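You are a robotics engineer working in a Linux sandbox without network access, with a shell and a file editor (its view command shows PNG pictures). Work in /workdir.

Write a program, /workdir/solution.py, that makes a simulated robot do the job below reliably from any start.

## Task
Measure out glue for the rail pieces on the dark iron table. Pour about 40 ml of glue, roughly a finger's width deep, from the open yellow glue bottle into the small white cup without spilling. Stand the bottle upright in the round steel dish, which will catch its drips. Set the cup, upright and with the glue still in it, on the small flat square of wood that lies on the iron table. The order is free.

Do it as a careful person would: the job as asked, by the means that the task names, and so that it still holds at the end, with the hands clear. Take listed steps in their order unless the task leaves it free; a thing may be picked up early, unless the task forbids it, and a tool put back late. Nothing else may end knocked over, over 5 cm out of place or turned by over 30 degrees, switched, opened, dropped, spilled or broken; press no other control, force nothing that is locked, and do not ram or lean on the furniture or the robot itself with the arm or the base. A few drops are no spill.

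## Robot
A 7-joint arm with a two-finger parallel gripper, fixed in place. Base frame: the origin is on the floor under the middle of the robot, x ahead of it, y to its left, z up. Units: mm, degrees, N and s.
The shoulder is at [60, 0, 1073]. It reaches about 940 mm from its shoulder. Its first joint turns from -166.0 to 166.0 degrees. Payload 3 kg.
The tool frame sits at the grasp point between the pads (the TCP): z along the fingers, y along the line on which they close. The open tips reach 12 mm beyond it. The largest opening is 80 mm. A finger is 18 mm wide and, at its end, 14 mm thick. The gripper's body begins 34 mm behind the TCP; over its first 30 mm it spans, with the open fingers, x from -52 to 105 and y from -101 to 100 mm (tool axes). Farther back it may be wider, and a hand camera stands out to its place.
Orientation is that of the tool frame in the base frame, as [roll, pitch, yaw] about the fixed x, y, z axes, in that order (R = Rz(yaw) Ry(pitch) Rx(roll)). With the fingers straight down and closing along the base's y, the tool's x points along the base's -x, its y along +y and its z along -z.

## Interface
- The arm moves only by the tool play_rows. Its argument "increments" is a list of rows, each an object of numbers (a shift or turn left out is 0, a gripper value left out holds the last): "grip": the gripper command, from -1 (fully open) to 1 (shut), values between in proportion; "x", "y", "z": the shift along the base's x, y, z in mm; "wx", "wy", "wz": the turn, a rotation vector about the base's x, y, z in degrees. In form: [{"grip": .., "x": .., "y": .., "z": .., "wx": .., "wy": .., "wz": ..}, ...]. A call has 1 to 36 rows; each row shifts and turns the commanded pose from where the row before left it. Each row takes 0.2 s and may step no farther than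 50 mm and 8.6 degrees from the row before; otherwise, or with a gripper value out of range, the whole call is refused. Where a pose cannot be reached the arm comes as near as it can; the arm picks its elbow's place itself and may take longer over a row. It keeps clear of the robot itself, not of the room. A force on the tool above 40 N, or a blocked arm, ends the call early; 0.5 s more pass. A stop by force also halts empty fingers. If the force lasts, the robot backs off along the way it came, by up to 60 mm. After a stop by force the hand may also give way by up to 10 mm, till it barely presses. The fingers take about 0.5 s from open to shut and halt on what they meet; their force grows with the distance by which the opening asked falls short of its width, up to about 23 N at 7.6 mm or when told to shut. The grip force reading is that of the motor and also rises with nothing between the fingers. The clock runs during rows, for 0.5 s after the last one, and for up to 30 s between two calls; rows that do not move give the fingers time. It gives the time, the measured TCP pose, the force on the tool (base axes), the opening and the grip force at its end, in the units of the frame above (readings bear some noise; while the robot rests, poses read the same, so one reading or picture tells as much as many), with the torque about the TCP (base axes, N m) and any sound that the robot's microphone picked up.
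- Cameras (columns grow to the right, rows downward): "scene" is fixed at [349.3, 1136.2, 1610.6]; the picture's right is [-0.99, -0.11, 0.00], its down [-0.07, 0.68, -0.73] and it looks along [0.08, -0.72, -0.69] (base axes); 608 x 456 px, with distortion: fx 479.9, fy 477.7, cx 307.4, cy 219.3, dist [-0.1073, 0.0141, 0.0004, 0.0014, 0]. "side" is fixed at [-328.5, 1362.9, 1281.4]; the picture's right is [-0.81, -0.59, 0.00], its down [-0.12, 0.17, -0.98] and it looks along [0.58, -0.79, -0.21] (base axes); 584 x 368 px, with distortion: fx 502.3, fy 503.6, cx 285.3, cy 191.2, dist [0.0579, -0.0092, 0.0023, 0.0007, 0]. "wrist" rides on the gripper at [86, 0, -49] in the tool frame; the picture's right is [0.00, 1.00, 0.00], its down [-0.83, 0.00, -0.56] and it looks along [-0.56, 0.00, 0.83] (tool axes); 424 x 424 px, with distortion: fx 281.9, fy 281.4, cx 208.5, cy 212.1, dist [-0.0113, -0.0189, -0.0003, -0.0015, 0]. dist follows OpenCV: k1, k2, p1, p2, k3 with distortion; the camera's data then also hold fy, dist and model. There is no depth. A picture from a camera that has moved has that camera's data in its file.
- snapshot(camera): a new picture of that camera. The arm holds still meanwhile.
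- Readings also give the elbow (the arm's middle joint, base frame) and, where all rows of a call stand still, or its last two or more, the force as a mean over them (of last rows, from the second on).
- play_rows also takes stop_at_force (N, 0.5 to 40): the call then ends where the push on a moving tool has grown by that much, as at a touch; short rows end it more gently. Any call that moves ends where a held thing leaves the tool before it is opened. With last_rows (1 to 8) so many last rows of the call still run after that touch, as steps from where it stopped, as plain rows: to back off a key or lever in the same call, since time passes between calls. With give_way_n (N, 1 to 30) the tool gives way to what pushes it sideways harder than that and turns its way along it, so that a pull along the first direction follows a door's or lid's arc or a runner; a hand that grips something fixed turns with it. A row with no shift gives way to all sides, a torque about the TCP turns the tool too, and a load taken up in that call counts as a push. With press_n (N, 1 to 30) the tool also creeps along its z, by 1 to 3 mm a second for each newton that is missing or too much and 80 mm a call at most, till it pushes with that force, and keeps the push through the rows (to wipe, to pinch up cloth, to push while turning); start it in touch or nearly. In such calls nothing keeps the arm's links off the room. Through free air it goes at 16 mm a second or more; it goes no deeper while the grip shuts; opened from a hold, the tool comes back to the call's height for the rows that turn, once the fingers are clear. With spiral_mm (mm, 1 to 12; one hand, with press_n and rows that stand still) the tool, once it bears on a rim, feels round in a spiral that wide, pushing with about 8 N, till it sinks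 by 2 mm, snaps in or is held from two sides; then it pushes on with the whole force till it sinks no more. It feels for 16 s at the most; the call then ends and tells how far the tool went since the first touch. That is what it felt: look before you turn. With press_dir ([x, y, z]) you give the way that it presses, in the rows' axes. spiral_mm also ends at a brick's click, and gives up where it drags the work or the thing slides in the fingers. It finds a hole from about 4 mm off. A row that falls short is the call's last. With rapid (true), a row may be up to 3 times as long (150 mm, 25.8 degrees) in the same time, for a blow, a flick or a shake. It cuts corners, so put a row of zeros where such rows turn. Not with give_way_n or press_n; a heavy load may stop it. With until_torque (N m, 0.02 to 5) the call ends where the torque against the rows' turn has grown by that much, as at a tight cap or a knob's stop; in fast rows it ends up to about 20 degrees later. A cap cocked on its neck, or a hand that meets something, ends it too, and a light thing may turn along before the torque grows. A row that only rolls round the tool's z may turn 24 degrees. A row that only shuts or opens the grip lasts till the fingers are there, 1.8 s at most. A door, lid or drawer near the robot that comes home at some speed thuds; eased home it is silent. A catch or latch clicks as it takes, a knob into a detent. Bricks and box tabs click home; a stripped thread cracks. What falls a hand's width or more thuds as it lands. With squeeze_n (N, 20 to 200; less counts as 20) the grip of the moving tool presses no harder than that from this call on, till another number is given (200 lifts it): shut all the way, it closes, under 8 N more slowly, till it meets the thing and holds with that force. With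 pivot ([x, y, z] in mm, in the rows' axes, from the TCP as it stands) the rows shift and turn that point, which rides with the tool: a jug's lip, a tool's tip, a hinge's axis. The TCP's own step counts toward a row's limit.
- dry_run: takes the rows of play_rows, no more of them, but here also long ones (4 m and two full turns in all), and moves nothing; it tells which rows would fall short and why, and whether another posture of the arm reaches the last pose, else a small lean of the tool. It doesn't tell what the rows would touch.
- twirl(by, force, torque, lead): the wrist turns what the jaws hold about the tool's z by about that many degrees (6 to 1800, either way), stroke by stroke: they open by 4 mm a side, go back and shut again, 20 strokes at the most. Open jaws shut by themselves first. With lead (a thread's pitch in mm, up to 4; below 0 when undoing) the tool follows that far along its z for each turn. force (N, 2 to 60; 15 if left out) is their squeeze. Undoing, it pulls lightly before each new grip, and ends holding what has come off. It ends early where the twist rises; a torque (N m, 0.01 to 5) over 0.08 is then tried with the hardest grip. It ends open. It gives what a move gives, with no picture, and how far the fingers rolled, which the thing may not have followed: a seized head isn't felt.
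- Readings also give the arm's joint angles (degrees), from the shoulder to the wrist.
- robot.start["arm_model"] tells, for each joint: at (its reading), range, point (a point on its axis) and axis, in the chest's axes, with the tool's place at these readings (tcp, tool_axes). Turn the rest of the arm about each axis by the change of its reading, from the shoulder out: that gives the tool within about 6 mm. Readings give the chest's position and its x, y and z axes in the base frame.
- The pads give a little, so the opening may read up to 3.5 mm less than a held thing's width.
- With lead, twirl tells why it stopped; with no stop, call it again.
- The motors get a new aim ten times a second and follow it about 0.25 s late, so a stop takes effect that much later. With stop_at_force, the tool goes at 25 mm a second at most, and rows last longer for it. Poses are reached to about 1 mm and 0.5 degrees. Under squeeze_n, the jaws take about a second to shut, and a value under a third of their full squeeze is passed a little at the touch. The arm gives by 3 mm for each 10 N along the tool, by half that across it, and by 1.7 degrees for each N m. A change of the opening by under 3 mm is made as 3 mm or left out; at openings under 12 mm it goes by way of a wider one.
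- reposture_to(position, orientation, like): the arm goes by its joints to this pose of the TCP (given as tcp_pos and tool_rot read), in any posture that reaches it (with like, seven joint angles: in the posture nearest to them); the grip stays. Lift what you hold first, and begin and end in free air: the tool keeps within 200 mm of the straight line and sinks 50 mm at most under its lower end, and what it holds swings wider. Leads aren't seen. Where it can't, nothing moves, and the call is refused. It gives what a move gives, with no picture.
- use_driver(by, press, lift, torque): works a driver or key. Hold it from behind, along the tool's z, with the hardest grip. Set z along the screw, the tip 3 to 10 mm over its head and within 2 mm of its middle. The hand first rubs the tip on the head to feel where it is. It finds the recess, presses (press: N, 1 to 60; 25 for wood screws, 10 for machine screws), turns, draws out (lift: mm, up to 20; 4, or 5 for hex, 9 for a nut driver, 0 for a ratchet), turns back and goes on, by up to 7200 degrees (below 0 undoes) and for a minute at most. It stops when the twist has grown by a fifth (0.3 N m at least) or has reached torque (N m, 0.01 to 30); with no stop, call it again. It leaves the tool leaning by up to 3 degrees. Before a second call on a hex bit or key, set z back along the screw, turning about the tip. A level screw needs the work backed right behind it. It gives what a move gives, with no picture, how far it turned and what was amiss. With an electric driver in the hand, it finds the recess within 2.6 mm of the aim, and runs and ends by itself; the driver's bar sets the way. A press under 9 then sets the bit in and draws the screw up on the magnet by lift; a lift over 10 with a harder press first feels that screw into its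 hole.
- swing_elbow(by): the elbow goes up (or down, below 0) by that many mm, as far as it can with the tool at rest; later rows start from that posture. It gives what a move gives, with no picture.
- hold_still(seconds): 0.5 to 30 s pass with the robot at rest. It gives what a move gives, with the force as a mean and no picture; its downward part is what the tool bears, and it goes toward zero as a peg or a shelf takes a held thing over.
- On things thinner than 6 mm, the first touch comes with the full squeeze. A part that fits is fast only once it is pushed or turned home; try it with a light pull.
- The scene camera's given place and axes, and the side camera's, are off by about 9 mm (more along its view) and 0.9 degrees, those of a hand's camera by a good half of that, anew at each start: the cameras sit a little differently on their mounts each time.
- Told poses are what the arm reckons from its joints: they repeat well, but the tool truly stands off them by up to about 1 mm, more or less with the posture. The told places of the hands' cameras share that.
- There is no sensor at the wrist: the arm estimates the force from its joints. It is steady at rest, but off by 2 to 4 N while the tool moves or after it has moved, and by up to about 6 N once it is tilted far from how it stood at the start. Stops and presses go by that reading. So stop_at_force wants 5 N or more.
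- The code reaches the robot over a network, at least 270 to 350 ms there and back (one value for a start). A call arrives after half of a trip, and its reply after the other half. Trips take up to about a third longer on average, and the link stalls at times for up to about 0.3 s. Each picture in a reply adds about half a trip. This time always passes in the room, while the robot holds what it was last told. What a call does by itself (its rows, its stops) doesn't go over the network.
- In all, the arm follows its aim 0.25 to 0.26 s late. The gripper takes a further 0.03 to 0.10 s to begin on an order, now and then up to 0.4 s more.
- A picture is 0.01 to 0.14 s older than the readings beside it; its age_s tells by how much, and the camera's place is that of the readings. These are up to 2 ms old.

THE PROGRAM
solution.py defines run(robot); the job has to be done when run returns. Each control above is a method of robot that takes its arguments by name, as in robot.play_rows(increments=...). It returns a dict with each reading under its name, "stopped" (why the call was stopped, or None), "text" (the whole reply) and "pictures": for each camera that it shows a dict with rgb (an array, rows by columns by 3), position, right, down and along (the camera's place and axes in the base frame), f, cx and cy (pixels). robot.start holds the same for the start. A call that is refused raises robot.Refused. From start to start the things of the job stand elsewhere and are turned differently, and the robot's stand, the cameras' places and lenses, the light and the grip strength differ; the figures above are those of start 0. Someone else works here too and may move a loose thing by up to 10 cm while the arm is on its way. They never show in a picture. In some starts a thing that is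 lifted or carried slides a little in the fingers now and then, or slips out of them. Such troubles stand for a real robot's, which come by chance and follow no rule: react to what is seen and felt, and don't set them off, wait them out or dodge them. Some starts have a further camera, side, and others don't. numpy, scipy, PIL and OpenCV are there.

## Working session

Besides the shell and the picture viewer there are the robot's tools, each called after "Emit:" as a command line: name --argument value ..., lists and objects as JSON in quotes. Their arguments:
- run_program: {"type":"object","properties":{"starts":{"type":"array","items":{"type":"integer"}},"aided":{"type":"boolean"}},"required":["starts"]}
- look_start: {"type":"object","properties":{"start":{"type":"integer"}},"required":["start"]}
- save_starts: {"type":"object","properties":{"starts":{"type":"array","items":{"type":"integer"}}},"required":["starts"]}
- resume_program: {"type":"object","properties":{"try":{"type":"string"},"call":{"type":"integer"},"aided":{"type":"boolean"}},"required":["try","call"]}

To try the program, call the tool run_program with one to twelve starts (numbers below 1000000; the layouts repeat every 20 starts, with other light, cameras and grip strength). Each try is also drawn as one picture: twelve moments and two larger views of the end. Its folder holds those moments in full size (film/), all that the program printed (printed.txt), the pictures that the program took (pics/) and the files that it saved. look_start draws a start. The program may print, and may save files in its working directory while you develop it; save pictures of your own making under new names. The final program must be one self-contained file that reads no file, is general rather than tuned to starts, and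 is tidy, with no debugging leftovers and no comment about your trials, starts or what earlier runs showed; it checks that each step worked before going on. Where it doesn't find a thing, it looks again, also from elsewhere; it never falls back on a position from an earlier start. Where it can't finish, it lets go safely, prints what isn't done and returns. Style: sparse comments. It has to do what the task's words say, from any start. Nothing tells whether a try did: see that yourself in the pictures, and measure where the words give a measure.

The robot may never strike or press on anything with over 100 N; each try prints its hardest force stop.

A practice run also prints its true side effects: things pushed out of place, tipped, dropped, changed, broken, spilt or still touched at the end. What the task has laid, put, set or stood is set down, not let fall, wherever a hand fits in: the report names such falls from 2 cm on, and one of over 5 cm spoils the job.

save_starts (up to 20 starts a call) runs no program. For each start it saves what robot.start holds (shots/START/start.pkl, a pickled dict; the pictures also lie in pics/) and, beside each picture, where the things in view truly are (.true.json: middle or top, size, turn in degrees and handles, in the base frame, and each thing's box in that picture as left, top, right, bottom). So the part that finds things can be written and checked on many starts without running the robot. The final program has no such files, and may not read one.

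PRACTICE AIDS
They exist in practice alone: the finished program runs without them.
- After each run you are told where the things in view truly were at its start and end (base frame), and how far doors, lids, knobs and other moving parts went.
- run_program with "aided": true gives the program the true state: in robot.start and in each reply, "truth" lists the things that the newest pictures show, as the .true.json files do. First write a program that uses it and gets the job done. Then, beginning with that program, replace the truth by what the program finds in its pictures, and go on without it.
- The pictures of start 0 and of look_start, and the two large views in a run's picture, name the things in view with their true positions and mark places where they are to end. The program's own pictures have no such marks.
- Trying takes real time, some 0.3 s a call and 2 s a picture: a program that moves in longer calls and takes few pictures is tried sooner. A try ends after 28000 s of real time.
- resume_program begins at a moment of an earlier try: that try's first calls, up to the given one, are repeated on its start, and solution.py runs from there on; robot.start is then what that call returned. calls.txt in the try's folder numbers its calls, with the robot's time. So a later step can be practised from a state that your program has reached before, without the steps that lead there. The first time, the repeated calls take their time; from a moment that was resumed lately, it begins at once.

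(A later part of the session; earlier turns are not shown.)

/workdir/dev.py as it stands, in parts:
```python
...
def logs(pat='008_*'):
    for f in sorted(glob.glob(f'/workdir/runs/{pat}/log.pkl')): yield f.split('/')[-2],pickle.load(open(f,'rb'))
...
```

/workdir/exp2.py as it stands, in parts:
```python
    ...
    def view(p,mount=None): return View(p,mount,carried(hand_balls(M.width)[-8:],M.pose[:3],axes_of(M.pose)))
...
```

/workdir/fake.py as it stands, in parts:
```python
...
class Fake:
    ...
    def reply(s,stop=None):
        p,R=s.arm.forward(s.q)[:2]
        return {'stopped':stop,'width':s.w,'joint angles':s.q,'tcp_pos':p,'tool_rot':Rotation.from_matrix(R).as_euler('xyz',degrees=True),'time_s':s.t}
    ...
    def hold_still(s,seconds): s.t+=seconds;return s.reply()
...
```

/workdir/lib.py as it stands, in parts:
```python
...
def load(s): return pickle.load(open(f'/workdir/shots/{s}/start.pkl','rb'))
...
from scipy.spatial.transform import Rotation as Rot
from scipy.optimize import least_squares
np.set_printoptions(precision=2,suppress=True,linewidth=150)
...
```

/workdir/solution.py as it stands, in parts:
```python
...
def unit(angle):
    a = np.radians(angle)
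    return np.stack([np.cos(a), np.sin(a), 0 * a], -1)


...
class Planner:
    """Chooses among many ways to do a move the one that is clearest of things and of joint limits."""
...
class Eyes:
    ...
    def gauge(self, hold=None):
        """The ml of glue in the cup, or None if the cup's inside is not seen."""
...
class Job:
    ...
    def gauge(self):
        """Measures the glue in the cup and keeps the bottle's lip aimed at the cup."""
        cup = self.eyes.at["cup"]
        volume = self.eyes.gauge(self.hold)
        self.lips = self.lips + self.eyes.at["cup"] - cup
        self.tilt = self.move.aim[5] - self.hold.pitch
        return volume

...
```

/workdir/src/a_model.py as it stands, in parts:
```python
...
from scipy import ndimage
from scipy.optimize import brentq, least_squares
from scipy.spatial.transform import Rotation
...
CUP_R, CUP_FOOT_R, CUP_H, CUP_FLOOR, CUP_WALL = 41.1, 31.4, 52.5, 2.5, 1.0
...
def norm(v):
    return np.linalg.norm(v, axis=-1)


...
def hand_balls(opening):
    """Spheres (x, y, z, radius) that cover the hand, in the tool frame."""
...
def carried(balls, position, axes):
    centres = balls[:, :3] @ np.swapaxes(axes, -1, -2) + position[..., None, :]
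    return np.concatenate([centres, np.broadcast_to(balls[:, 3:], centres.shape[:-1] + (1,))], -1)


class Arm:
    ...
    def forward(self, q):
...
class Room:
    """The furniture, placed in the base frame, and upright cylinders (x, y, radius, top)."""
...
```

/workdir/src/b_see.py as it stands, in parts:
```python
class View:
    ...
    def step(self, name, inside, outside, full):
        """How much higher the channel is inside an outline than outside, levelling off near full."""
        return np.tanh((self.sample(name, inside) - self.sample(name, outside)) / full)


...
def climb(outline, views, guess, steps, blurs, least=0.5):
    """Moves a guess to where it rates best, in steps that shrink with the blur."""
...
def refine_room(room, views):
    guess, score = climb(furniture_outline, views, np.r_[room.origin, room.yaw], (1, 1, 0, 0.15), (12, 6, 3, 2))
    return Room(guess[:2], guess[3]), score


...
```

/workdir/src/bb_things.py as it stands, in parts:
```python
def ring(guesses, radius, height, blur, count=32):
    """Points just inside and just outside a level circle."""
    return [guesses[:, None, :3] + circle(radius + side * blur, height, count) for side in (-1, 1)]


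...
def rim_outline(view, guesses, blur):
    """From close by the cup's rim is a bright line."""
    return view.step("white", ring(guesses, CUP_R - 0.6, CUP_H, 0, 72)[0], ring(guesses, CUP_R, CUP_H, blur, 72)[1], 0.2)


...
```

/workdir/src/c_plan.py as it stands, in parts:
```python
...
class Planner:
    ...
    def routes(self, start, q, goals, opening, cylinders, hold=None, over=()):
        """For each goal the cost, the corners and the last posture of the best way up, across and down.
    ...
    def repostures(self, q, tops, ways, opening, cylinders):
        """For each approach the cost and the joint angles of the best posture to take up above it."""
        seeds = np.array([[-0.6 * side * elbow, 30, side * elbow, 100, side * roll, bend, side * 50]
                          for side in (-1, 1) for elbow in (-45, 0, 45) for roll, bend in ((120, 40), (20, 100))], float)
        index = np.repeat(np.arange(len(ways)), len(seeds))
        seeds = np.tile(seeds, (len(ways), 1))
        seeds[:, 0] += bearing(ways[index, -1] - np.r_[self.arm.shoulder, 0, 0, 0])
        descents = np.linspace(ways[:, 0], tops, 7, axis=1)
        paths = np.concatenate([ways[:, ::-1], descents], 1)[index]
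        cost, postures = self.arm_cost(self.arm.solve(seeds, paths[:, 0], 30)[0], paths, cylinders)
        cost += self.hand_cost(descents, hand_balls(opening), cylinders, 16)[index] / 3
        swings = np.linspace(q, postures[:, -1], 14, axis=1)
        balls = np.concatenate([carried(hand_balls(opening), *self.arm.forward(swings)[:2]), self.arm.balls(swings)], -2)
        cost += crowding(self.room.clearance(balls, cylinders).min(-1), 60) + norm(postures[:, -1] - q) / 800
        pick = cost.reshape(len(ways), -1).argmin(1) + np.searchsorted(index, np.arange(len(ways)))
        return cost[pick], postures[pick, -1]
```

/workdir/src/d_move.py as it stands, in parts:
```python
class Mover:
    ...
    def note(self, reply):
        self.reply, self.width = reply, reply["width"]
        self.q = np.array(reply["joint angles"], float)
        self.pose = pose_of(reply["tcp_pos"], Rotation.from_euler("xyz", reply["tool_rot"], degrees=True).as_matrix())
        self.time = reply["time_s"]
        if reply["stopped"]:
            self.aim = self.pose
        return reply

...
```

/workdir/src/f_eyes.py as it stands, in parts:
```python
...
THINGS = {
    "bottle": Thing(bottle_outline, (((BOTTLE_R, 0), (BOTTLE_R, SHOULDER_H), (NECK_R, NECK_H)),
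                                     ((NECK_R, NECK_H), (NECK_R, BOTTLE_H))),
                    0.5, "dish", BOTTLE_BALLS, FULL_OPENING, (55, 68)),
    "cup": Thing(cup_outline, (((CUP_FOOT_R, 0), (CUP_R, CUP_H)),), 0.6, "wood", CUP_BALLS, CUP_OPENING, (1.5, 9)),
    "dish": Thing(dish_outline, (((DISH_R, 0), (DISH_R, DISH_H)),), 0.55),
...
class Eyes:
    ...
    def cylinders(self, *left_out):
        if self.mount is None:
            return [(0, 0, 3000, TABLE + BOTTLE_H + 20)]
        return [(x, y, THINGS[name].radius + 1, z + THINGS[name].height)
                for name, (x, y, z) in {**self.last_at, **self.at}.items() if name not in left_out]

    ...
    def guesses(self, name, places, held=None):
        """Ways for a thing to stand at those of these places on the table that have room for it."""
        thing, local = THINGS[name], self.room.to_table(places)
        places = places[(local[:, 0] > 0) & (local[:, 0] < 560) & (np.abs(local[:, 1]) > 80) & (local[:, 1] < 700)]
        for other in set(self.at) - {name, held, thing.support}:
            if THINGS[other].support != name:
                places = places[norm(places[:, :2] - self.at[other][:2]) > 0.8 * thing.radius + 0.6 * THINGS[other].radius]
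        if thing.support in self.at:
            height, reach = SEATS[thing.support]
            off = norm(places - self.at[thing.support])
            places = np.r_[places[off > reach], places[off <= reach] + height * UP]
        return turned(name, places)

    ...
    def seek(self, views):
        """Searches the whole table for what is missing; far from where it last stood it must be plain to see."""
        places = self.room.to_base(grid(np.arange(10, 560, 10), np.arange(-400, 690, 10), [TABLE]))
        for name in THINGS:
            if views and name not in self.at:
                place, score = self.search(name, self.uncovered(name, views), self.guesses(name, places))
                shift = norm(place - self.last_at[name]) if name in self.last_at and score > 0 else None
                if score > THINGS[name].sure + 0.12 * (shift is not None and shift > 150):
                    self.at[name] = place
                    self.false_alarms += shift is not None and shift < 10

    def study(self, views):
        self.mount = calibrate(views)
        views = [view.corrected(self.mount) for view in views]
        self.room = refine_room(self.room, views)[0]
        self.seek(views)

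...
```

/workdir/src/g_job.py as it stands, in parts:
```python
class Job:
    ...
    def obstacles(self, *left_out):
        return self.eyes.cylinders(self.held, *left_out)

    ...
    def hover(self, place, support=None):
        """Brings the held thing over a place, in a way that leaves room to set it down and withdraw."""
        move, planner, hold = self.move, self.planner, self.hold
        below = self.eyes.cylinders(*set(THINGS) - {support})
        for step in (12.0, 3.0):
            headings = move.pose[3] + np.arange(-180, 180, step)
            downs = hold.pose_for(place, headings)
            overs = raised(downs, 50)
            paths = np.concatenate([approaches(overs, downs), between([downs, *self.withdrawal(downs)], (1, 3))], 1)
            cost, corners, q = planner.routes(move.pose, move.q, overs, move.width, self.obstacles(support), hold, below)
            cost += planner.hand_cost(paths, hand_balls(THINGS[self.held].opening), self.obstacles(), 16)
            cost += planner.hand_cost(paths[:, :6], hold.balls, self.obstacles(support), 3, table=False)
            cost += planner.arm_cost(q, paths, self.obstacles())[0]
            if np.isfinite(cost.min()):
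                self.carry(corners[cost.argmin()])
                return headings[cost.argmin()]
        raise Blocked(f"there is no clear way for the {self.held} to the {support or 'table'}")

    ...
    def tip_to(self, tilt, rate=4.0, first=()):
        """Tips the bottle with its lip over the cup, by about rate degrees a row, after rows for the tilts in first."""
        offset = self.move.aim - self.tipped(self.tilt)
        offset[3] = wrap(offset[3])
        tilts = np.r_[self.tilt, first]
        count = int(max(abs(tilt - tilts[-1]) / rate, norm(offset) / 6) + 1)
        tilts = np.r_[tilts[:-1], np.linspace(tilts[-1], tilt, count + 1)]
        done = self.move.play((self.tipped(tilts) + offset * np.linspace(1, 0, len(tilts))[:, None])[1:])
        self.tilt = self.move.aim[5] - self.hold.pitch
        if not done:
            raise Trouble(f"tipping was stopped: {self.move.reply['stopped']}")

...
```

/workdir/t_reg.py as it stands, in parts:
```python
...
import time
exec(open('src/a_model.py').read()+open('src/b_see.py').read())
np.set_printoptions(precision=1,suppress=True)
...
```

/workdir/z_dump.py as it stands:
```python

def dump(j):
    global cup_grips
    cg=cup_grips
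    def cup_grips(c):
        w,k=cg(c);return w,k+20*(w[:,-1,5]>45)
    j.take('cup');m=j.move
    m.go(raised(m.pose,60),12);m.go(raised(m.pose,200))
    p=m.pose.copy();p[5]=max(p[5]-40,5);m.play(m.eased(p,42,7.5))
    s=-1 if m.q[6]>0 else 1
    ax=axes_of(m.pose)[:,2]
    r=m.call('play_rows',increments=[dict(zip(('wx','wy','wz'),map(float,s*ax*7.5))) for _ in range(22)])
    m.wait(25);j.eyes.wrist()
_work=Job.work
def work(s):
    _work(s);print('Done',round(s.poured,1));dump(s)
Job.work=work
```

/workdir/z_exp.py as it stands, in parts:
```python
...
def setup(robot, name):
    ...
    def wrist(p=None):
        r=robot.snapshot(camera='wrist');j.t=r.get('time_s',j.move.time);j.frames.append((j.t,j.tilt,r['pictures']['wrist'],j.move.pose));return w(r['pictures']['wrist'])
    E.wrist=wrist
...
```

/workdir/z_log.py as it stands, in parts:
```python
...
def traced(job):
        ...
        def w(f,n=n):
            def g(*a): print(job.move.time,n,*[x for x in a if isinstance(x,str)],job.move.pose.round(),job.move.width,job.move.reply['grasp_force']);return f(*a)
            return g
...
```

```bash
cd /workdir; python - <<'E'
def sub(p,a,b):
    s=open(p).read();assert s.count(a)==1,(p,a,s.count(a));open(p,'w').write(s.replace(a,b))
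sub('src/a_model.py','from scipy.optimize import brentq, least_squares','from scipy.optimize import least_squares')
sub('src/d_move.py','        self.time = reply["time_s"]\n','')
sub('src/bb_things.py','''    return view.step("white", ring(guesses, CUP_R - 0.6, CUP_H, 0, 72)[0], ring(guesses, CUP_R, CUP_H, blur, 72)[1], 0.2)
''','''    rim, outside = ring(guesses, CUP_R - 0.6, CUP_H, 0, 72)[0], ring(guesses, CUP_R, CUP_H, blur, 72)[1]
    return view.step("white", rim, outside, 0.2)
''')
sub('src/c_plan.py','''        seeds = np.array([[-0.6 * side * elbow, 30, side * elbow, 100, side * roll, bend, side * 50]
                          for side in (-1, 1) for elbow in (-45, 0, 45) for roll, bend in ((120, 40), (20, 100))], float)
''','''        seeds = np.array([[-0.6 * side * elbow, 30, side * elbow, 100, side * roll, bend, side * 50]
                          for side in (-1, 1) for elbow in (-45, 0, 45) for roll, bend in ((120, 40), (20, 100))])
''')
sub('src/c_plan.py','''        balls = np.concatenate([carried(hand_balls(opening), *self.arm.forward(swings)[:2]), self.arm.balls(swings)], -2)
''','''        hand = carried(hand_balls(opening), *self.arm.forward(swings)[:2])
        balls = np.concatenate([hand, self.arm.balls(swings)], -2)
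''')
sub('src/f_eyes.py','''                places = places[norm(places[:, :2] - self.at[other][:2]) > 0.8 * thing.radius + 0.6 * THINGS[other].radius]
''','''                apart = norm(places[:, :2] - self.at[other][:2])
                places = places[apart > 0.8 * thing.radius + 0.6 * THINGS[other].radius]
''')
sub('src/f_eyes.py','''                shift = norm(place - self.last_at[name]) if name in self.last_at and score > 0 else None
                if score > THINGS[name].sure + 0.12 * (shift is not None and shift > 150):
                    self.at[name] = place
                    self.false_alarms += shift is not None and shift < 10
''','''                shift = norm(place - self.last_at[name]) if name in self.last_at and score > 0 else np.nan
                if score > THINGS[name].sure + 0.12 * (shift > 150):
                    self.at[name] = place
                    self.false_alarms += int(shift < 10)
''')
sub('src/f_eyes.py','refine_room(self.room, views)[0]','refine_room(self.room, views)')
sub('src/b_see.py','''    guess, score = climb(furniture_outline, views, np.r_[room.origin, room.yaw], (1, 1, 0, 0.15), (12, 6, 3, 2))
    return Room(guess[:2], guess[3]), score
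''','''    guess, _ = climb(furniture_outline, views, np.r_[room.origin, room.yaw], (1, 1, 0, 0.15), (12, 6, 3, 2))
    return Room(guess[:2], guess[3])
''')
sub('src/g_job.py','''            cost, corners, q = planner.routes(move.pose, move.q, overs, move.width, self.obstacles(support), hold, below)
''','''            cost, corners, q = planner.routes(move.pose, move.q, overs, move.width, beside, hold, below)
''')
sub('src/g_job.py','''        below = self.eyes.cylinders(*set(THINGS) - {support})
''','''        below, beside = self.eyes.cylinders(*set(THINGS) - {support}), self.obstacles(support)
''')
sub('src/g_job.py','hold.balls, self.obstacles(support), 3, table=False)','hold.balls, beside, 3, table=False)')
sub('src/g_job.py','''        """Tips the bottle with its lip over the cup, by about rate degrees a row, after rows for the tilts in first."""''','''        """Tips the bottle with its lip over the cup, about rate degrees a row, by way of the tilts in first."""''')
E
sed -i "s/job.move.time/job.move.reply['time_s']/g" z_log.py; sed -i "s/j.move.time/j.move.reply['time_s']/g" z_exp.py
cat src/*.py > solution.py; python -c "import solution"; awk 'length>120' solution.py; cp solution.py keep_022.py; grep -n '#' solution.py
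```

```text
23:GRIP_PITCH, GRIP_BACK, GRIP_HEIGHT, HIGHEST_GRIP = 14.0, 3.0, 100.0, 119.0  # on the bottle
26:PUDDLE_ML = 18.0  # thick glue needs this much to cover the floor of the cup
27:DRY_TILT = 50.0  # even a full bottle does not run at this tilt
28:POUR_STEPS = (55, 70, 85), (2.0, 1.3, 0.8)  # by tilt, the degrees of a step that keep the stream steady
29:STEP_ML = (0, 40), (3.0, 7.0)  # by the glue poured so far, what such a step adds
30:STEP_ROWS = 9  # a step with its picture lasts as long as this many rows
31:AFTER_FLOW_ML = 6.5  # still arrives once the bottle is being tipped back
32:LEVEL_LAG = 4.0  # ml by which the level in the cup may show too little after a pour
34:# The saw's furniture as x, y and z ranges, from where the fence crosses the table's front edge.
36:    [(-75, 1100), (-1100, 714), (700, TABLE)],  # table and front rail
37:    [(0, 760), (-59, 59), (800, 922)],  # fence
39:    [(575, 1100), (-1000, 620), (922, 947)],  # clamped panel
40:    [(352, 1200), (201, 215), (975, 1009)],  # clamp bars, each with its jaw
486:    return evidence * np.where(guesses[:, 2:3] > TABLE + 5, 1.4, 1)  # the dish mirrors the yellow and dulls the edge
842:    profiles: tuple  # convex pieces, each as (radius, height) circles
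843:    sure: float  # the rating from which it counts as found
875:SEATS = {"wood": (WOOD_H, 40.0), "dish": (DISH_FLOOR, 36.0)}  # how high and how wide a support carries a thing
1020:        doubt = 8 if self.sight(name, views[:1]) > 0.35 else 20  # the scene camera alone is less exact
1463:            if self.move.width > NECK_R and self.tilt < 1:  # the fingers have caught the bottle's neck
```

Emit:
run_program --starts '[405,408,409,410,411,412,413,414,417,418]'

```text
start 405: the program ran to its end; ended at 215 s after 148 calls; force stops 0; side effects: none; picture: runs/022_start405/film.png
truly, at the start (base frame, mm): glue bottle middle [709.0, 465.0, 944.0], turned -18.0 degrees; glue cup middle [572.0, 446.0, 886.0], turned 121.0 degrees; steel parts dish middle [231.0, 383.0, 881.0], turned -15.0 degrees; rail offcut middle [453.0, 231.0, 870.0], turned 95.0 degrees; wax sponge middle [297.0, 552.0, 876.0]; wax tin lid middle [173.0, 640.0, 866.0], turned 155.0 degrees; oil jar lid middle [474.0, 495.0, 865.0], turned 135.0 degrees; oil brush middle [456.0, 598.0, 868.0], turned -137.0 degrees; tin of paste wax middle [262.0, 728.0, 878.0], turned 135.0 degrees; jar of finishing oil middle [534.0, 569.0, 903.0], turned 135.0 degrees; right bar clamp pull pin middle [433.0, 801.0, 964.0], slid to -0.0 (shut 0.0, open 7.0); right bar clamp tail stop middle [440.0, 808.0, 912.0], slid to 0.0 (shut -337.0, open 180.0)
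truly, at the end (base frame, mm): glue bottle middle [230.0, 377.0, 958.0], turned 171.0 degrees; glue cup middle [451.0, 233.0, 906.0], turned 119.0 degrees; steel parts dish middle [231.0, 383.0, 881.0], turned -15.0 degrees; rail offcut middle [453.0, 231.0, 870.0], turned 95.0 degrees; fence middle [702.0, 286.0, 891.0], slid to 0.0 (shut -920.0, open 570.0); red nozzle cover middle [741.0, 207.0, 907.0], turned 135.0 degrees; nozzle cap middle [741.0, 207.0, 886.0], turned 135.0 degrees; oil jar lid middle [474.0, 495.0, 865.0], turned 135.0 degrees; upper right bar clamp tail stop middle [685.0, 563.0, 986.0], slid to 0.0 (shut -337.0, open 180.0); jar of finishing oil middle [534.0, 569.0, 903.0], turned 135.0 degrees; oil brush middle [456.0, 598.0, 868.0], turned -137.0 degrees; wax sponge middle [297.0, 552.0, 876.0]
truly, parts that move: right bar clamp pull pin slides from 0 (shut) to 7 (open) mm: -0 at the start, -0 to -0 on the way, -0 at the end; right bar clamp tail stop slides from -337 (shut) to 180 (open) mm: 0 at the start, 0 to 0 on the way, 0 at the end; upper right bar clamp tail stop slides from -337 (shut) to 180 (open) mm: 0 at the start, 0 to 0 on the way, 0 at the end; fence slides from -920 (shut) to 570 (open) mm: 0 at the start, 0 to 0 on the way, 0 at the end; upper right bar clamp pull pin slides from 0 (shut) to 7 (open) mm: -0 at the start, -0 to -0 on the way, -0 at the end
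Done, with about 34 ml in the cup.

start 408: the program ran to its end; ended at 215 s after 154 calls; force stops 0; side effects: none; picture: runs/022_start408/film.png
truly, at the start (base frame, mm): glue bottle middle [714.0, 372.0, 944.0], turned 69.0 degrees; glue cup middle [581.0, 356.0, 886.0], turned 105.0 degrees; steel parts dish middle [397.0, 571.0, 881.0], turned 51.0 degrees; rail offcut middle [429.0, 385.0, 870.0], turned -86.0 degrees; red nozzle cover middle [670.0, 173.0, 907.0], turned 90.0 degrees; nozzle cap middle [670.0, 173.0, 886.0], turned 90.0 degrees; fence middle [699.0, 256.0, 891.0], slid to -0.0 (shut -920.0, open 570.0)
truly, at the end (base frame, mm): glue bottle middle [402.0, 573.0, 958.0], turned 86.0 degrees; glue cup middle [429.0, 385.0, 906.0], turned 105.0 degrees; steel parts dish middle [397.0, 571.0, 881.0], turned 51.0 degrees; rail offcut middle [429.0, 385.0, 870.0], turned -87.0 degrees; fence lock lever middle [197.0, 256.0, 777.0], turned to -0.0 degrees (shut 0.0, open 75.0); fence middle [699.0, 256.0, 891.0], slid to -0.0 (shut -920.0, open 570.0); red nozzle cover middle [670.0, 173.0, 907.0], turned 90.0 degrees; oil jar lid middle [685.0, 565.0, 865.0], turned 90.0 degrees
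truly, parts that move: fence slides from -920 (shut) to 570 (open) mm: -0 at the start, -0 to -0 on the way, -0 at the end; upper right bar clamp tail stop slides from -337 (shut) to 180 (open) mm: 0 at the start, 0 to 0 on the way, 0 at the end; upper right bar clamp pull pin slides from 0 (shut) to 7 (open) mm: -0 at the start, -0 to -0 on the way, -0 at the end; middle bar clamp pull pin slides from 0 (shut) to 7 (open) mm: -0 at the start, -0 to -0 on the way, -0 at the end; fence lock lever turns from 0 (shut) to 75 (open) degrees: -0 at the start, -0 to -0 on the way, -0 at the end; middle bar clamp tail stop slides from -337 (shut) to 180 (open) mm: 0 at the start, 0 to 0 on the way, 0 at the end
Done, with about 40 ml in the cup.

start 409: the program ran to its end; ended at 188 s after 142 calls; force stops 0; side effects: none; picture: runs/022_start409/film.png
truly, at the start (base frame, mm): glue bottle middle [812.0, 348.0, 944.0], turned 29.0 degrees; glue cup middle [580.0, 418.0, 886.0], turned -49.0 degrees; steel parts dish middle [426.0, 633.0, 881.0], turned 67.0 degrees; rail offcut middle [391.0, 466.0, 870.0], turned -115.0 degrees
truly, at the end (base frame, mm): glue bottle middle [430.0, 631.0, 958.0], turned 1.0 degrees; glue cup middle [391.0, 466.0, 906.0], turned -50.0 degrees; steel parts dish middle [426.0, 633.0, 881.0], turned 67.0 degrees; rail offcut middle [391.0, 466.0, 870.0], turned -115.0 degrees; fence lock lever middle [197.0, 256.0, 777.0], turned to -0.0 degrees (shut 0.0, open 75.0); wax sponge middle [600.0, 730.0, 876.0]; oil jar lid middle [685.0, 565.0, 865.0], turned 90.0 degrees
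truly, parts that move: upper right bar clamp tail stop slides from -337 (shut) to 180 (open) mm: 0 at the start, 0 to 0 on the way, 0 at the end; fence slides from -920 (shut) to 570 (open) mm: -0 at the start, -0 to -0 on the way, -0 at the end; upper right bar clamp pull pin slides from 0 (shut) to 7 (open) mm: -0 at the start, -0 to -0 on the way, -0 at the end; middle bar clamp pull pin slides from 0 (shut) to 7 (open) mm: -0 at the start, -0 to -0 on the way, -0 at the end; fence lock lever turns from 0 (shut) to 75 (open) degrees: -0 at the start, -0 to -0 on the way, -0 at the end; middle bar clamp tail stop slides from -337 (shut) to 180 (open) mm: 0 at the start, 0 to 0 on the way, 0 at the end
Done, with about 41 ml in the cup.

start 410: the program ran to its end; ended at 193 s after 144 calls; force stops 0; side effects: none; picture: runs/022_start410/film.png
truly, at the start (base frame, mm): glue bottle middle [694.0, -248.0, 944.0], turned -100.0 degrees; glue cup middle [659.0, -69.0, 886.0], turned 154.0 degrees; steel parts dish middle [721.0, 109.0, 881.0], turned 29.0 degrees; rail offcut middle [554.0, 49.0, 870.0], turned -30.0 degrees
truly, at the end (base frame, mm): glue bottle middle [722.0, 107.0, 958.0], turned -100.0 degrees; glue cup middle [554.0, 50.0, 906.0], turned 156.0 degrees; steel parts dish middle [721.0, 109.0, 881.0], turned 29.0 degrees; rail offcut middle [554.0, 49.0, 870.0], turned -30.0 degrees; fence lock lever middle [285.0, 6.0, 777.0], turned to -0.0 degrees (shut 0.0, open 75.0); wax sponge middle [905.0, 56.0, 876.0]; oil jar lid middle [849.0, -120.0, 865.0], turned 45.0 degrees
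truly, parts that move: upper right bar clamp tail stop slides from -337 (shut) to 180 (open) mm: 0 at the start, 0 to 0 on the way, 0 at the end; fence slides from -920 (shut) to 570 (open) mm: 0 at the start, 0 to 0 on the way, 0 at the end; upper right bar clamp pull pin slides from 0 (shut) to 7 (open) mm: -0 at the start, -0 to -0 on the way, -0 at the end; middle bar clamp pull pin slides from 0 (shut) to 7 (open) mm: -0 at the start, -0 to -0 on the way, -0 at the end; fence lock lever turns from 0 (shut) to 75 (open) degrees: -0 at the start, -0 to -0 on the way, -0 at the end; middle bar clamp tail stop slides from -337 (shut) to 180 (open) mm: 0 at the start, 0 to 0 on the way, 0 at the end
Done, with about 41 ml in the cup.

start 411: the program ran to its end; ended at 205 s after 152 calls; force stops 0; side effects: none; picture: runs/022_start411/film.png
truly, at the start (base frame, mm): glue bottle middle [757.0, -337.0, 944.0], turned -146.0 degrees; glue cup middle [710.0, -231.0, 886.0], turned 72.0 degrees; steel parts dish middle [686.0, 45.0, 881.0], turned 126.0 degrees; rail offcut middle [513.0, -77.0, 870.0], turned -38.0 degrees; red nozzle cover middle [560.0, -387.0, 907.0], turned 45.0 degrees; nozzle cap middle [560.0, -387.0, 886.0], turned 45.0 degrees
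truly, at the end (base frame, mm): glue bottle middle [687.0, 41.0, 958.0], turned 160.0 degrees; glue cup middle [514.0, -79.0, 906.0], turned -143.0 degrees; steel parts dish middle [686.0, 45.0, 881.0], turned 126.0 degrees; rail offcut middle [513.0, -77.0, 870.0], turned -38.0 degrees; oil jar lid middle [849.0, -120.0, 865.0], turned 45.0 degrees; fence middle [640.0, -348.0, 891.0], slid to -0.0 (shut -920.0, open 570.0); fence lock lever middle [285.0, 6.0, 777.0], turned to -0.0 degrees (shut 0.0, open 75.0); wax sponge middle [905.0, 56.0, 876.0]; red nozzle cover middle [560.0, -387.0, 907.0], turned 45.0 degrees; nozzle cap middle [560.0, -387.0, 886.0], turned 45.0 degrees; jar of finishing oil middle [923.0, -181.0, 903.0], turned 45.0 degrees; oil brush middle [951.0, -103.0, 868.0], turned 133.0 degrees
truly, parts that move: upper right bar clamp tail stop slides from -337 (shut) to 180 (open) mm: 0 at the start, 0 to 0 on the way, 0 at the end; fence slides from -920 (shut) to 570 (open) mm: 0 at the start, 0 to 0 on the way, -0 at the end; upper right bar clamp pull pin slides from 0 (shut) to 7 (open) mm: -0 at the start, -0 to -0 on the way, -0 at the end; middle bar clamp pull pin slides from 0 (shut) to 7 (open) mm: -0 at the start, -0 to -0 on the way, -0 at the end; middle bar clamp tail stop slides from -337 (shut) to 180 (open) mm: 0 at the start, 0 to 0 on the way, 0 at the end; fence lock lever turns from 0 (shut) to 75 (open) degrees: -0 at the start, -0 to -0 on the way, -0 at the end
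Done, with about 38 ml in the cup.

start 412: the program ran to its end; ended at 250 s after 179 calls; force stops 0; side effects: none; picture: runs/022_start412/film.png
truly, at the start (base frame, mm): glue bottle middle [572.0, 414.0, 944.0], turned 16.0 degrees; glue cup middle [687.0, 419.0, 886.0], turned -107.0 degrees; steel parts dish middle [434.0, 580.0, 881.0], turned 117.0 degrees; rail offcut middle [447.0, 385.0, 870.0], turned -5.0 degrees
truly, at the end (base frame, mm): glue bottle middle [433.0, 578.0, 958.0], turned 31.0 degrees; glue cup middle [448.0, 386.0, 906.0], turned -79.0 degrees; steel parts dish middle [434.0, 580.0, 881.0], turned 117.0 degrees; rail offcut middle [447.0, 385.0, 870.0], turned -6.0 degrees; fence middle [699.0, 256.0, 891.0], slid to 0.0 (shut -920.0, open 570.0); oil jar lid middle [685.0, 565.0, 865.0], turned 90.0 degrees; jar of finishing oil middle [780.0, 575.0, 903.0], turned 90.0 degrees; fence lock lever middle [197.0, 256.0, 777.0], turned to -0.0 degrees (shut 0.0, open 75.0); upper right bar clamp pull pin middle [873.0, 464.0, 934.0], slid to -0.0 (shut 0.0, open 7.0); upper right bar clamp tail stop middle [882.0, 464.0, 986.0], slid to 0.0 (shut -337.0, open 180.0); oil brush middle [745.0, 650.0, 868.0], turned 178.0 degrees; wax sponge middle [600.0, 730.0, 876.0]
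truly, parts that move: upper right bar clamp tail stop slides from -337 (shut) to 180 (open) mm: 0 at the start, 0 to 0 on the way, 0 at the end; fence slides from -920 (shut) to 570 (open) mm: 0 at the start, 0 to 0 on the way, 0 at the end; upper right bar clamp pull pin slides from 0 (shut) to 7 (open) mm: -0 at the start, -0 to -0 on the way, -0 at the end; middle bar clamp pull pin slides from 0 (shut) to 7 (open) mm: -0 at the start, -0 to -0 on the way, -0 at the end; middle bar clamp tail stop slides from -337 (shut) to 180 (open) mm: 0 at the start, 0 to 0 on the way, 0 at the end; fence lock lever turns from 0 (shut) to 75 (open) degrees: -0 at the start, -0 to -0 on the way, -0 at the end
Trying again: there is no clear way to the cup.
Done, with about 40 ml in the cup.

start 413: the program ran to its end; ended at 202 s after 148 calls; force stops 0; side effects: none; picture: runs/022_start413/film.png
truly, at the start (base frame, mm): glue bottle middle [769.0, 306.0, 944.0], turned -156.0 degrees; glue cup middle [590.0, 429.0, 886.0], turned 94.0 degrees; steel parts dish middle [470.0, 604.0, 881.0], turned -146.0 degrees; rail offcut middle [446.0, 338.0, 870.0], turned 52.0 degrees
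truly, at the end (base frame, mm): glue bottle middle [475.0, 604.0, 958.0], turned 159.0 degrees; glue cup middle [445.0, 340.0, 906.0], turned 96.0 degrees; steel parts dish middle [470.0, 604.0, 881.0], turned -146.0 degrees; rail offcut middle [446.0, 338.0, 870.0], turned 52.0 degrees; fence lock lever middle [247.0, 206.0, 777.0], turned to -0.0 degrees (shut 0.0, open 75.0); fence middle [749.0, 206.0, 891.0], slid to 0.0 (shut -920.0, open 570.0); oil jar lid middle [735.0, 515.0, 865.0], turned 90.0 degrees; red nozzle cover middle [720.0, 123.0, 907.0], turned 90.0 degrees; nozzle cap middle [720.0, 123.0, 886.0], turned 90.0 degrees
truly, parts that move: upper right bar clamp tail stop slides from -337 (shut) to 180 (open) mm: 0 at the start, 0 to 0 on the way, 0 at the end; fence slides from -920 (shut) to 570 (open) mm: 0 at the start, 0 to 0 on the way, 0 at the end; upper right bar clamp pull pin slides from 0 (shut) to 7 (open) mm: -0 at the start, -0 to -0 on the way, -0 at the end; middle bar clamp pull pin slides from 0 (shut) to 7 (open) mm: -0 at the start, -0 to -0 on the way, -0 at the end; fence lock lever turns from 0 (shut) to 75 (open) degrees: -0 at the start, -0 to -0 on the way, -0 at the end; middle bar clamp tail stop slides from -337 (shut) to 180 (open) mm: 0 at the start, 0 to 0 on the way, 0 at the end
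Done, with about 40 ml in the cup.

start 414: the program ran to its end; ended at 220 s after 148 calls; force stops 0; side effects: none; picture: runs/022_start414/film.png
truly, at the start (base frame, mm): glue bottle middle [764.0, 154.0, 944.0], turned 124.0 degrees; glue cup middle [677.0, 434.0, 886.0], turned 21.0 degrees; steel parts dish middle [500.0, 570.0, 881.0], turned 90.0 degrees; rail offcut middle [501.0, 369.0, 870.0], turned 15.0 degrees; red nozzle cover middle [670.0, 173.0, 907.0], turned 90.0 degrees; nozzle cap middle [670.0, 173.0, 886.0], turned 90.0 degrees
truly, at the end (base frame, mm): glue bottle middle [502.0, 569.0, 958.0], turned -149.0 degrees; glue cup middle [501.0, 370.0, 906.0], turned 12.0 degrees; steel parts dish middle [500.0, 570.0, 881.0], turned 90.0 degrees; rail offcut middle [501.0, 369.0, 870.0], turned 15.0 degrees; fence middle [699.0, 256.0, 891.0], slid to 0.0 (shut -920.0, open 570.0); red nozzle cover middle [670.0, 173.0, 907.0], turned 90.0 degrees; oil jar lid middle [685.0, 565.0, 865.0], turned 90.0 degrees; upper right bar clamp pull pin middle [873.0, 464.0, 934.0], slid to -0.0 (shut 0.0, open 7.0); upper right bar clamp tail stop middle [882.0, 464.0, 986.0], slid to 0.0 (shut -337.0, open 180.0); jar of finishing oil middle [780.0, 575.0, 903.0], turned 90.0 degrees; middle bar clamp pull pin middle [873.0, 52.0, 964.0], slid to -0.0 (shut 0.0, open 7.0); fence lock lever middle [197.0, 256.0, 777.0], turned to -0.0 degrees (shut 0.0, open 75.0); middle bar clamp tail stop middle [882.0, 52.0, 912.0], slid to 0.0 (shut -337.0, open 180.0); oil brush middle [745.0, 650.0, 868.0], turned 178.0 degrees
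truly, parts that move: upper right bar clamp tail stop slides from -337 (shut) to 180 (open) mm: 0 at the start, 0 to 0 on the way, 0 at the end; fence slides from -920 (shut) to 570 (open) mm: 0 at the start, 0 to 0 on the way, 0 at the end; upper right bar clamp pull pin slides from 0 (shut) to 7 (open) mm: -0 at the start, -0 to -0 on the way, -0 at the end; middle bar clamp pull pin slides from 0 (shut) to 7 (open) mm: -0 at the start, -0 to -0 on the way, -0 at the end; middle bar clamp tail stop slides from -337 (shut) to 180 (open) mm: 0 at the start, 0 to 0 on the way, 0 at the end; fence lock lever turns from 0 (shut) to 75 (open) degrees: -0 at the start, -0 to -0 on the way, -0 at the end; right bar clamp pull pin slides from 0 (shut) to 7 (open) mm: -0 at the start, -0 to -0 on the way, -0 at the end
Done, with about 40 ml in the cup.

start 417: the program ran to its end; ended at 183 s after 143 calls; force stops 0; side effects: none; picture: runs/022_start417/film.png
truly, at the start (base frame, mm): glue bottle middle [748.0, -303.0, 944.0], turned 73.0 degrees; glue cup middle [709.0, -145.0, 886.0], turned 0.0 degrees; steel parts dish middle [685.0, 120.0, 881.0], turned 100.0 degrees; rail offcut middle [564.0, -71.0, 870.0], turned 59.0 degrees; red nozzle cover middle [561.0, -387.0, 907.0], turned 45.0 degrees; nozzle cap middle [561.0, -387.0, 886.0], turned 45.0 degrees
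truly, at the end (base frame, mm): glue bottle middle [686.0, 117.0, 958.0], turned 158.0 degrees; glue cup middle [563.0, -62.0, 906.0], turned 11.0 degrees; steel parts dish middle [685.0, 120.0, 881.0], turned 100.0 degrees; rail offcut middle [564.0, -71.0, 870.0], turned 59.0 degrees; fence middle [640.0, -348.0, 891.0], slid to 0.0 (shut -920.0, open 570.0); oil jar lid middle [849.0, -120.0, 865.0], turned 45.0 degrees; jar of finishing oil middle [923.0, -180.0, 903.0], turned 45.0 degrees; fence lock lever middle [285.0, 6.0, 777.0], turned to -0.0 degrees (shut 0.0, open 75.0); upper right bar clamp pull pin middle [910.0, -325.0, 934.0], slid to -0.0 (shut 0.0, open 7.0); upper right bar clamp tail stop middle [917.0, -331.0, 986.0], slid to 0.0 (shut -337.0, open 180.0); oil brush middle [951.0, -103.0, 868.0], turned 133.0 degrees; wax sponge middle [905.0, 57.0, 876.0]
truly, parts that move: upper right bar clamp tail stop slides from -337 (shut) to 180 (open) mm: 0 at the start, 0 to 0 on the way, 0 at the end; fence slides from -920 (shut) to 570 (open) mm: 0 at the start, 0 to 0 on the way, 0 at the end; upper right bar clamp pull pin slides from 0 (shut) to 7 (open) mm: -0 at the start, -0 to -0 on the way, -0 at the end; middle bar clamp pull pin slides from 0 (shut) to 7 (open) mm: -0 at the start, -0 to -0 on the way, -0 at the end; right bar clamp pull pin slides from 0 (shut) to 7 (open) mm: -0 at the start, -0 to -0 on the way, -0 at the end; right bar clamp tail stop slides from -337 (shut) to 180 (open) mm: 0 at the start, 0 to 0 on the way, 0 at the end; fence lock lever turns from 0 (shut) to 75 (open) degrees: -0 at the start, -0 to -0 on the way, -0 at the end; middle bar clamp tail stop slides from -337 (shut) to 180 (open) mm: 0 at the start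, 0 to 0 on the way, 0 at the end
Done, with about 36 ml in the cup.

start 418: the program ran to its end; ended at 188 s after 140 calls; force stops 0; side effects: none; picture: runs/022_start418/film.png
truly, at the start (base frame, mm): glue bottle middle [770.0, -312.0, 944.0], turned 21.0 degrees; glue cup middle [730.0, -201.0, 886.0], turned 129.0 degrees; steel parts dish middle [692.0, 45.0, 881.0], turned 110.0 degrees; rail offcut middle [543.0, -74.0, 870.0], turned 165.0 degrees; red nozzle cover middle [561.0, -387.0, 907.0], turned 45.0 degrees; nozzle cap middle [561.0, -387.0, 886.0], turned 45.0 degrees
truly, at the end (base frame, mm): glue bottle middle [693.0, 47.0, 958.0], turned 113.0 degrees; glue cup middle [547.0, -70.0, 906.0], turned 157.0 degrees; steel parts dish middle [692.0, 45.0, 881.0], turned 110.0 degrees; rail offcut middle [543.0, -74.0, 870.0], turned 165.0 degrees; fence middle [640.0, -348.0, 891.0], slid to 0.0 (shut -920.0, open 570.0); red nozzle cover middle [561.0, -387.0, 907.0], turned 45.0 degrees; oil jar lid middle [849.0, -120.0, 865.0], turned 45.0 degrees; fence lock lever middle [285.0, 6.0, 777.0], turned to -0.0 degrees (shut 0.0, open 75.0); jar of finishing oil middle [923.0, -180.0, 903.0], turned 45.0 degrees; upper right bar clamp pull pin middle [910.0, -325.0, 934.0], slid to -0.0 (shut 0.0, open 7.0); upper right bar clamp tail stop middle [917.0, -331.0, 986.0], slid to 0.0 (shut -337.0, open 180.0); oil brush middle [951.0, -103.0, 868.0], turned 133.0 degrees; wax sponge middle [905.0, 57.0, 876.0]
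truly, parts that move: upper right bar clamp tail stop slides from -337 (shut) to 180 (open) mm: 0 at the start, 0 to 0 on the way, 0 at the end; upper right bar clamp pull pin slides from 0 (shut) to 7 (open) mm: -0 at the start, -0 to -0 on the way, -0 at the end; fence slides from -920 (shut) to 570 (open) mm: 0 at the start, 0 to 0 on the way, 0 at the end; middle bar clamp pull pin slides from 0 (shut) to 7 (open) mm: -0 at the start, -0 to -0 on the way, -0 at the end; middle bar clamp tail stop slides from -337 (shut) to 180 (open) mm: 0 at the start, 0 to 0 on the way, 0 at the end; fence lock lever turns from 0 (shut) to 75 (open) degrees: -0 at the start, -0 to -0 on the way, -0 at the end
Done, with about 41 ml in the cup.
```

```bash
cd /workdir; ls runs/022_start405/pics | tail -50 | tr '\n' ' '; tail -3 runs/022_start405/calls.txt; tail -2 runs/022_start417/calls.txt; cat runs/022_start405/pics/$(ls runs/022_start405/pics | grep json | tail -1)
```

```text
130_wrist.json 130_wrist.png 134_wrist.json 134_wrist.png 135_wrist.json 135_wrist.png 136_wrist.json 136_wrist.png 141_wrist.json 141_wrist.png 143_wrist.json 143_wrist.png 144_scene.json 144_scene.png 146_wrist.json 146_wrist.png 147_scene.json 147_scene.png 149_wrist.json 149_wrist.png 150_scene.json 150_scene.png 153_wrist.json 153_wrist.png 154_scene.json 154_scene.png 156_wrist.json 156_wrist.png 157_scene.json 157_scene.png 159_wrist.json 159_wrist.png 160_scene.json 160_scene.png 161_wrist.json 161_wrist.png 162_wrist.json 162_wrist.png 163_wrist.json 163_wrist.png 165_wrist.json 165_wrist.png 166_scene.json 166_scene.png 167_wrist.json 167_wrist.png 168_wrist.json 168_wrist.png 169_wrist.json 169_wrist.png 146 213.7 s snapshot
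147 214.3 s snapshot
148 214.9 s snapshot
142 182.6 s snapshot
143 183.1 s snapshot
{"position": [541.1, 273.9, 1157.2], "right": [-0.3865, 0.9223, 0.0006], "down": [0.8549, 0.3585, -0.3751], "along": [-0.3461, -0.1444, -0.927], "f": 281.9, "cx": 208.5, "cy": 212.1, "fy": 281.4, "dist": [-0.0113, -0.0189, -0.0003, -0.0015, 0], "model": "radial", "age_s": 0.071}
```

View /workdir/runs/022_start405/film.png

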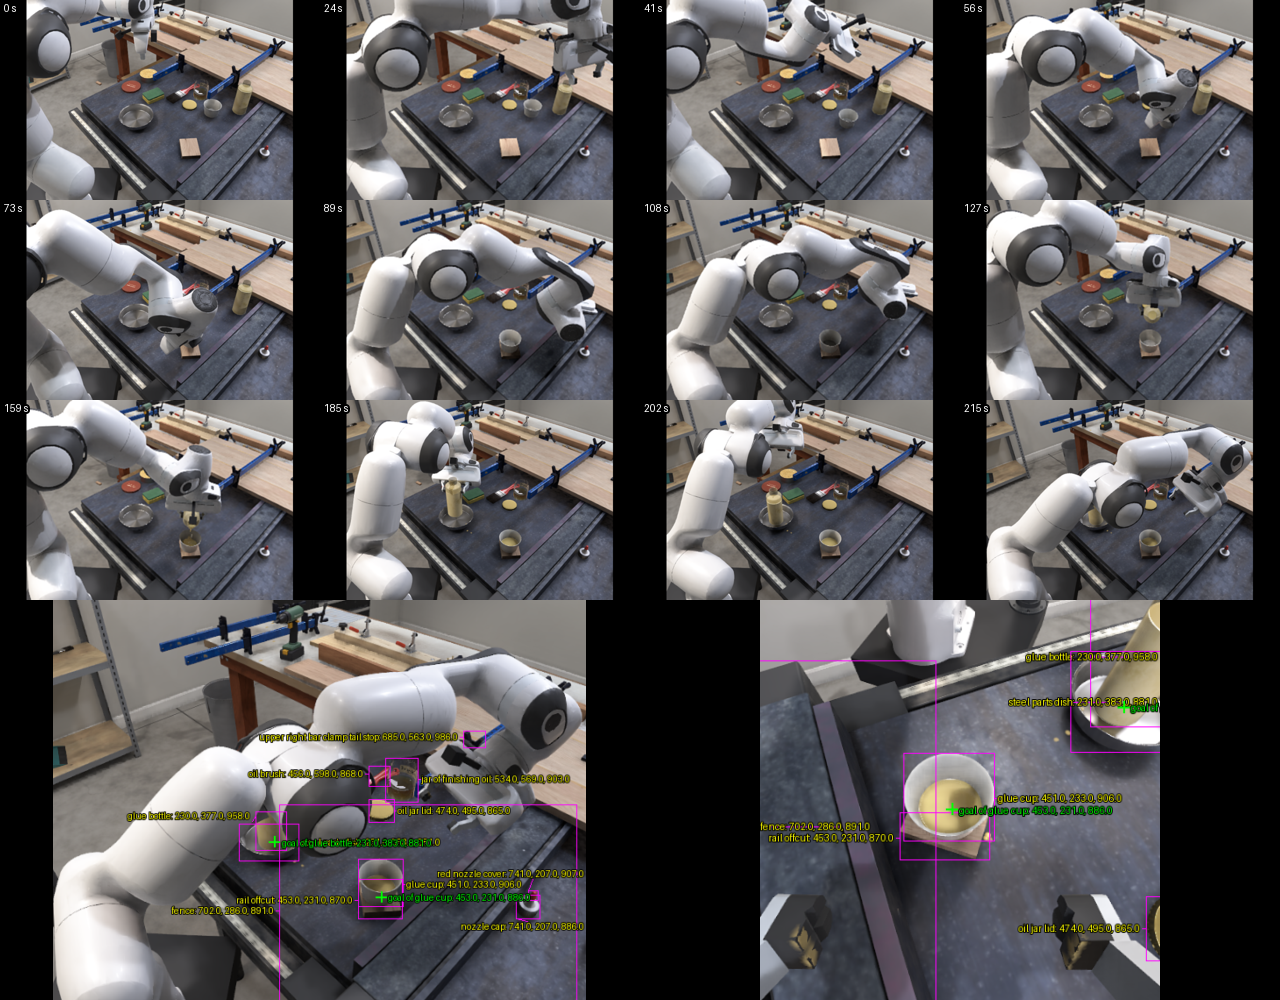

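```bash
cd /workdir; cat > z_res.py <<'E'

import pickle
def run(robot):
    exec(open('/workdir/res_cfg.py').read(),globals())
    st=pickle.load(open('/workdir/shots/0/start.pkl','rb'))
    class R:
        def __getattr__(s,n): return getattr(robot,n)
    r=R();rep=robot.hold_still(seconds=.5)
    r.start={**rep,'arm_model':st['arm_model'],'pictures':{c:robot.snapshot(camera=c)['pictures'][c] for c in('scene','wrist')}}
    j=Job(r);E=j.eyes
    E.room=Room(np.array(FENCE)-379*unit(YAW)[:2],YAW);E.mount=np.zeros(6);j.planner=Planner(j.arm,E.room)
    E.at={k:np.array(v,float) for k,v in AT.items()}
    j.settled=lambda n:(E.gauge(),True)[1];E.confirms=lambda n:True
    dump(j)
E
cat > res_cfg.py <<'E'
FENCE=(702,286);YAW=45;AT=dict(cup=(451,233,879.5),wood=(453,231,860),dish=(231,383,860),bottle=(230,377,874))
E
python - <<'E'
from dev import *
for n,L in logs('021_start30[03]'): print(L[-1][5]['room'])
E
cat src/*.py z_dump.py z_res.py > solution.py
```

```text
(array([318.3, 256. ,   0. ]), np.float64(-0.24999999999999994))
(array([372., -82.,   0.]), np.float64(-45.150000000000006))
```

Emit:
resume_program --try "022_start405" --call 148

```text
start 405: the program ran to its end; ended at 270 s after 18 calls; force stops 0; side effects: glue cup tipped; spilled 38 ml or g; glue cup is still touched; something was spilt; picture: runs/023_start405/film.png
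truly, at the start (base frame, mm): glue bottle middle [709.0, 465.0, 944.0], turned -18.0 degrees; glue cup middle [572.0, 446.0, 886.0], turned 121.0 degrees; steel parts dish middle [231.0, 383.0, 881.0], turned -15.0 degrees; rail offcut middle [453.0, 231.0, 870.0], turned 95.0 degrees; wax sponge middle [297.0, 552.0, 876.0]; wax tin lid middle [173.0, 640.0, 866.0], turned 155.0 degrees; oil jar lid middle [474.0, 495.0, 865.0], turned 135.0 degrees; oil brush middle [456.0, 598.0, 868.0], turned -137.0 degrees; tin of paste wax middle [262.0, 728.0, 878.0], turned 135.0 degrees; jar of finishing oil middle [534.0, 569.0, 903.0], turned 135.0 degrees; right bar clamp pull pin middle [433.0, 801.0, 964.0], slid to -0.0 (shut 0.0, open 7.0); right bar clamp tail stop middle [440.0, 808.0, 912.0], slid to 0.0 (shut -337.0, open 180.0)
truly, at the end (base frame, mm): glue bottle middle [230.0, 377.0, 958.0], turned 171.0 degrees; glue cup middle [439.0, 303.0, 1194.0], turned -109.0 degrees; steel parts dish middle [231.0, 383.0, 881.0], turned -15.0 degrees; rail offcut middle [453.0, 231.0, 870.0], turned 95.0 degrees; fence middle [702.0, 286.0, 891.0], slid to 0.0 (shut -920.0, open 570.0); oil jar lid middle [474.0, 495.0, 865.0], turned 135.0 degrees; red nozzle cover middle [741.0, 207.0, 907.0], turned 135.0 degrees; upper right bar clamp tail stop middle [685.0, 563.0, 986.0], slid to 0.0 (shut -337.0, open 180.0); nozzle cap middle [741.0, 207.0, 886.0], turned 135.0 degrees; jar of finishing oil middle [534.0, 569.0, 903.0], turned 135.0 degrees; upper right bar clamp pull pin middle [678.0, 556.0, 934.0], slid to -0.0 (shut 0.0, open 7.0)
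truly, parts that move: right bar clamp pull pin slides from 0 (shut) to 7 (open) mm: -0 at the start, -0 to -0 on the way, -0 at the end; right bar clamp tail stop slides from -337 (shut) to 180 (open) mm: 0 at the start, 0 to 0 on the way, 0 at the end; upper right bar clamp tail stop slides from -337 (shut) to 180 (open) mm: 0 at the start, 0 to 0 on the way, 0 at the end; fence slides from -920 (shut) to 570 (open) mm: 0 at the start, 0 to 0 on the way, 0 at the end; upper right bar clamp pull pin slides from 0 (shut) to 7 (open) mm: -0 at the start, -0 to -0 on the way, -0 at the end; middle bar clamp tail stop slides from -337 (shut) to 180 (open) mm: 0 at the start, 0 to 0 on the way, 0 at the end
```

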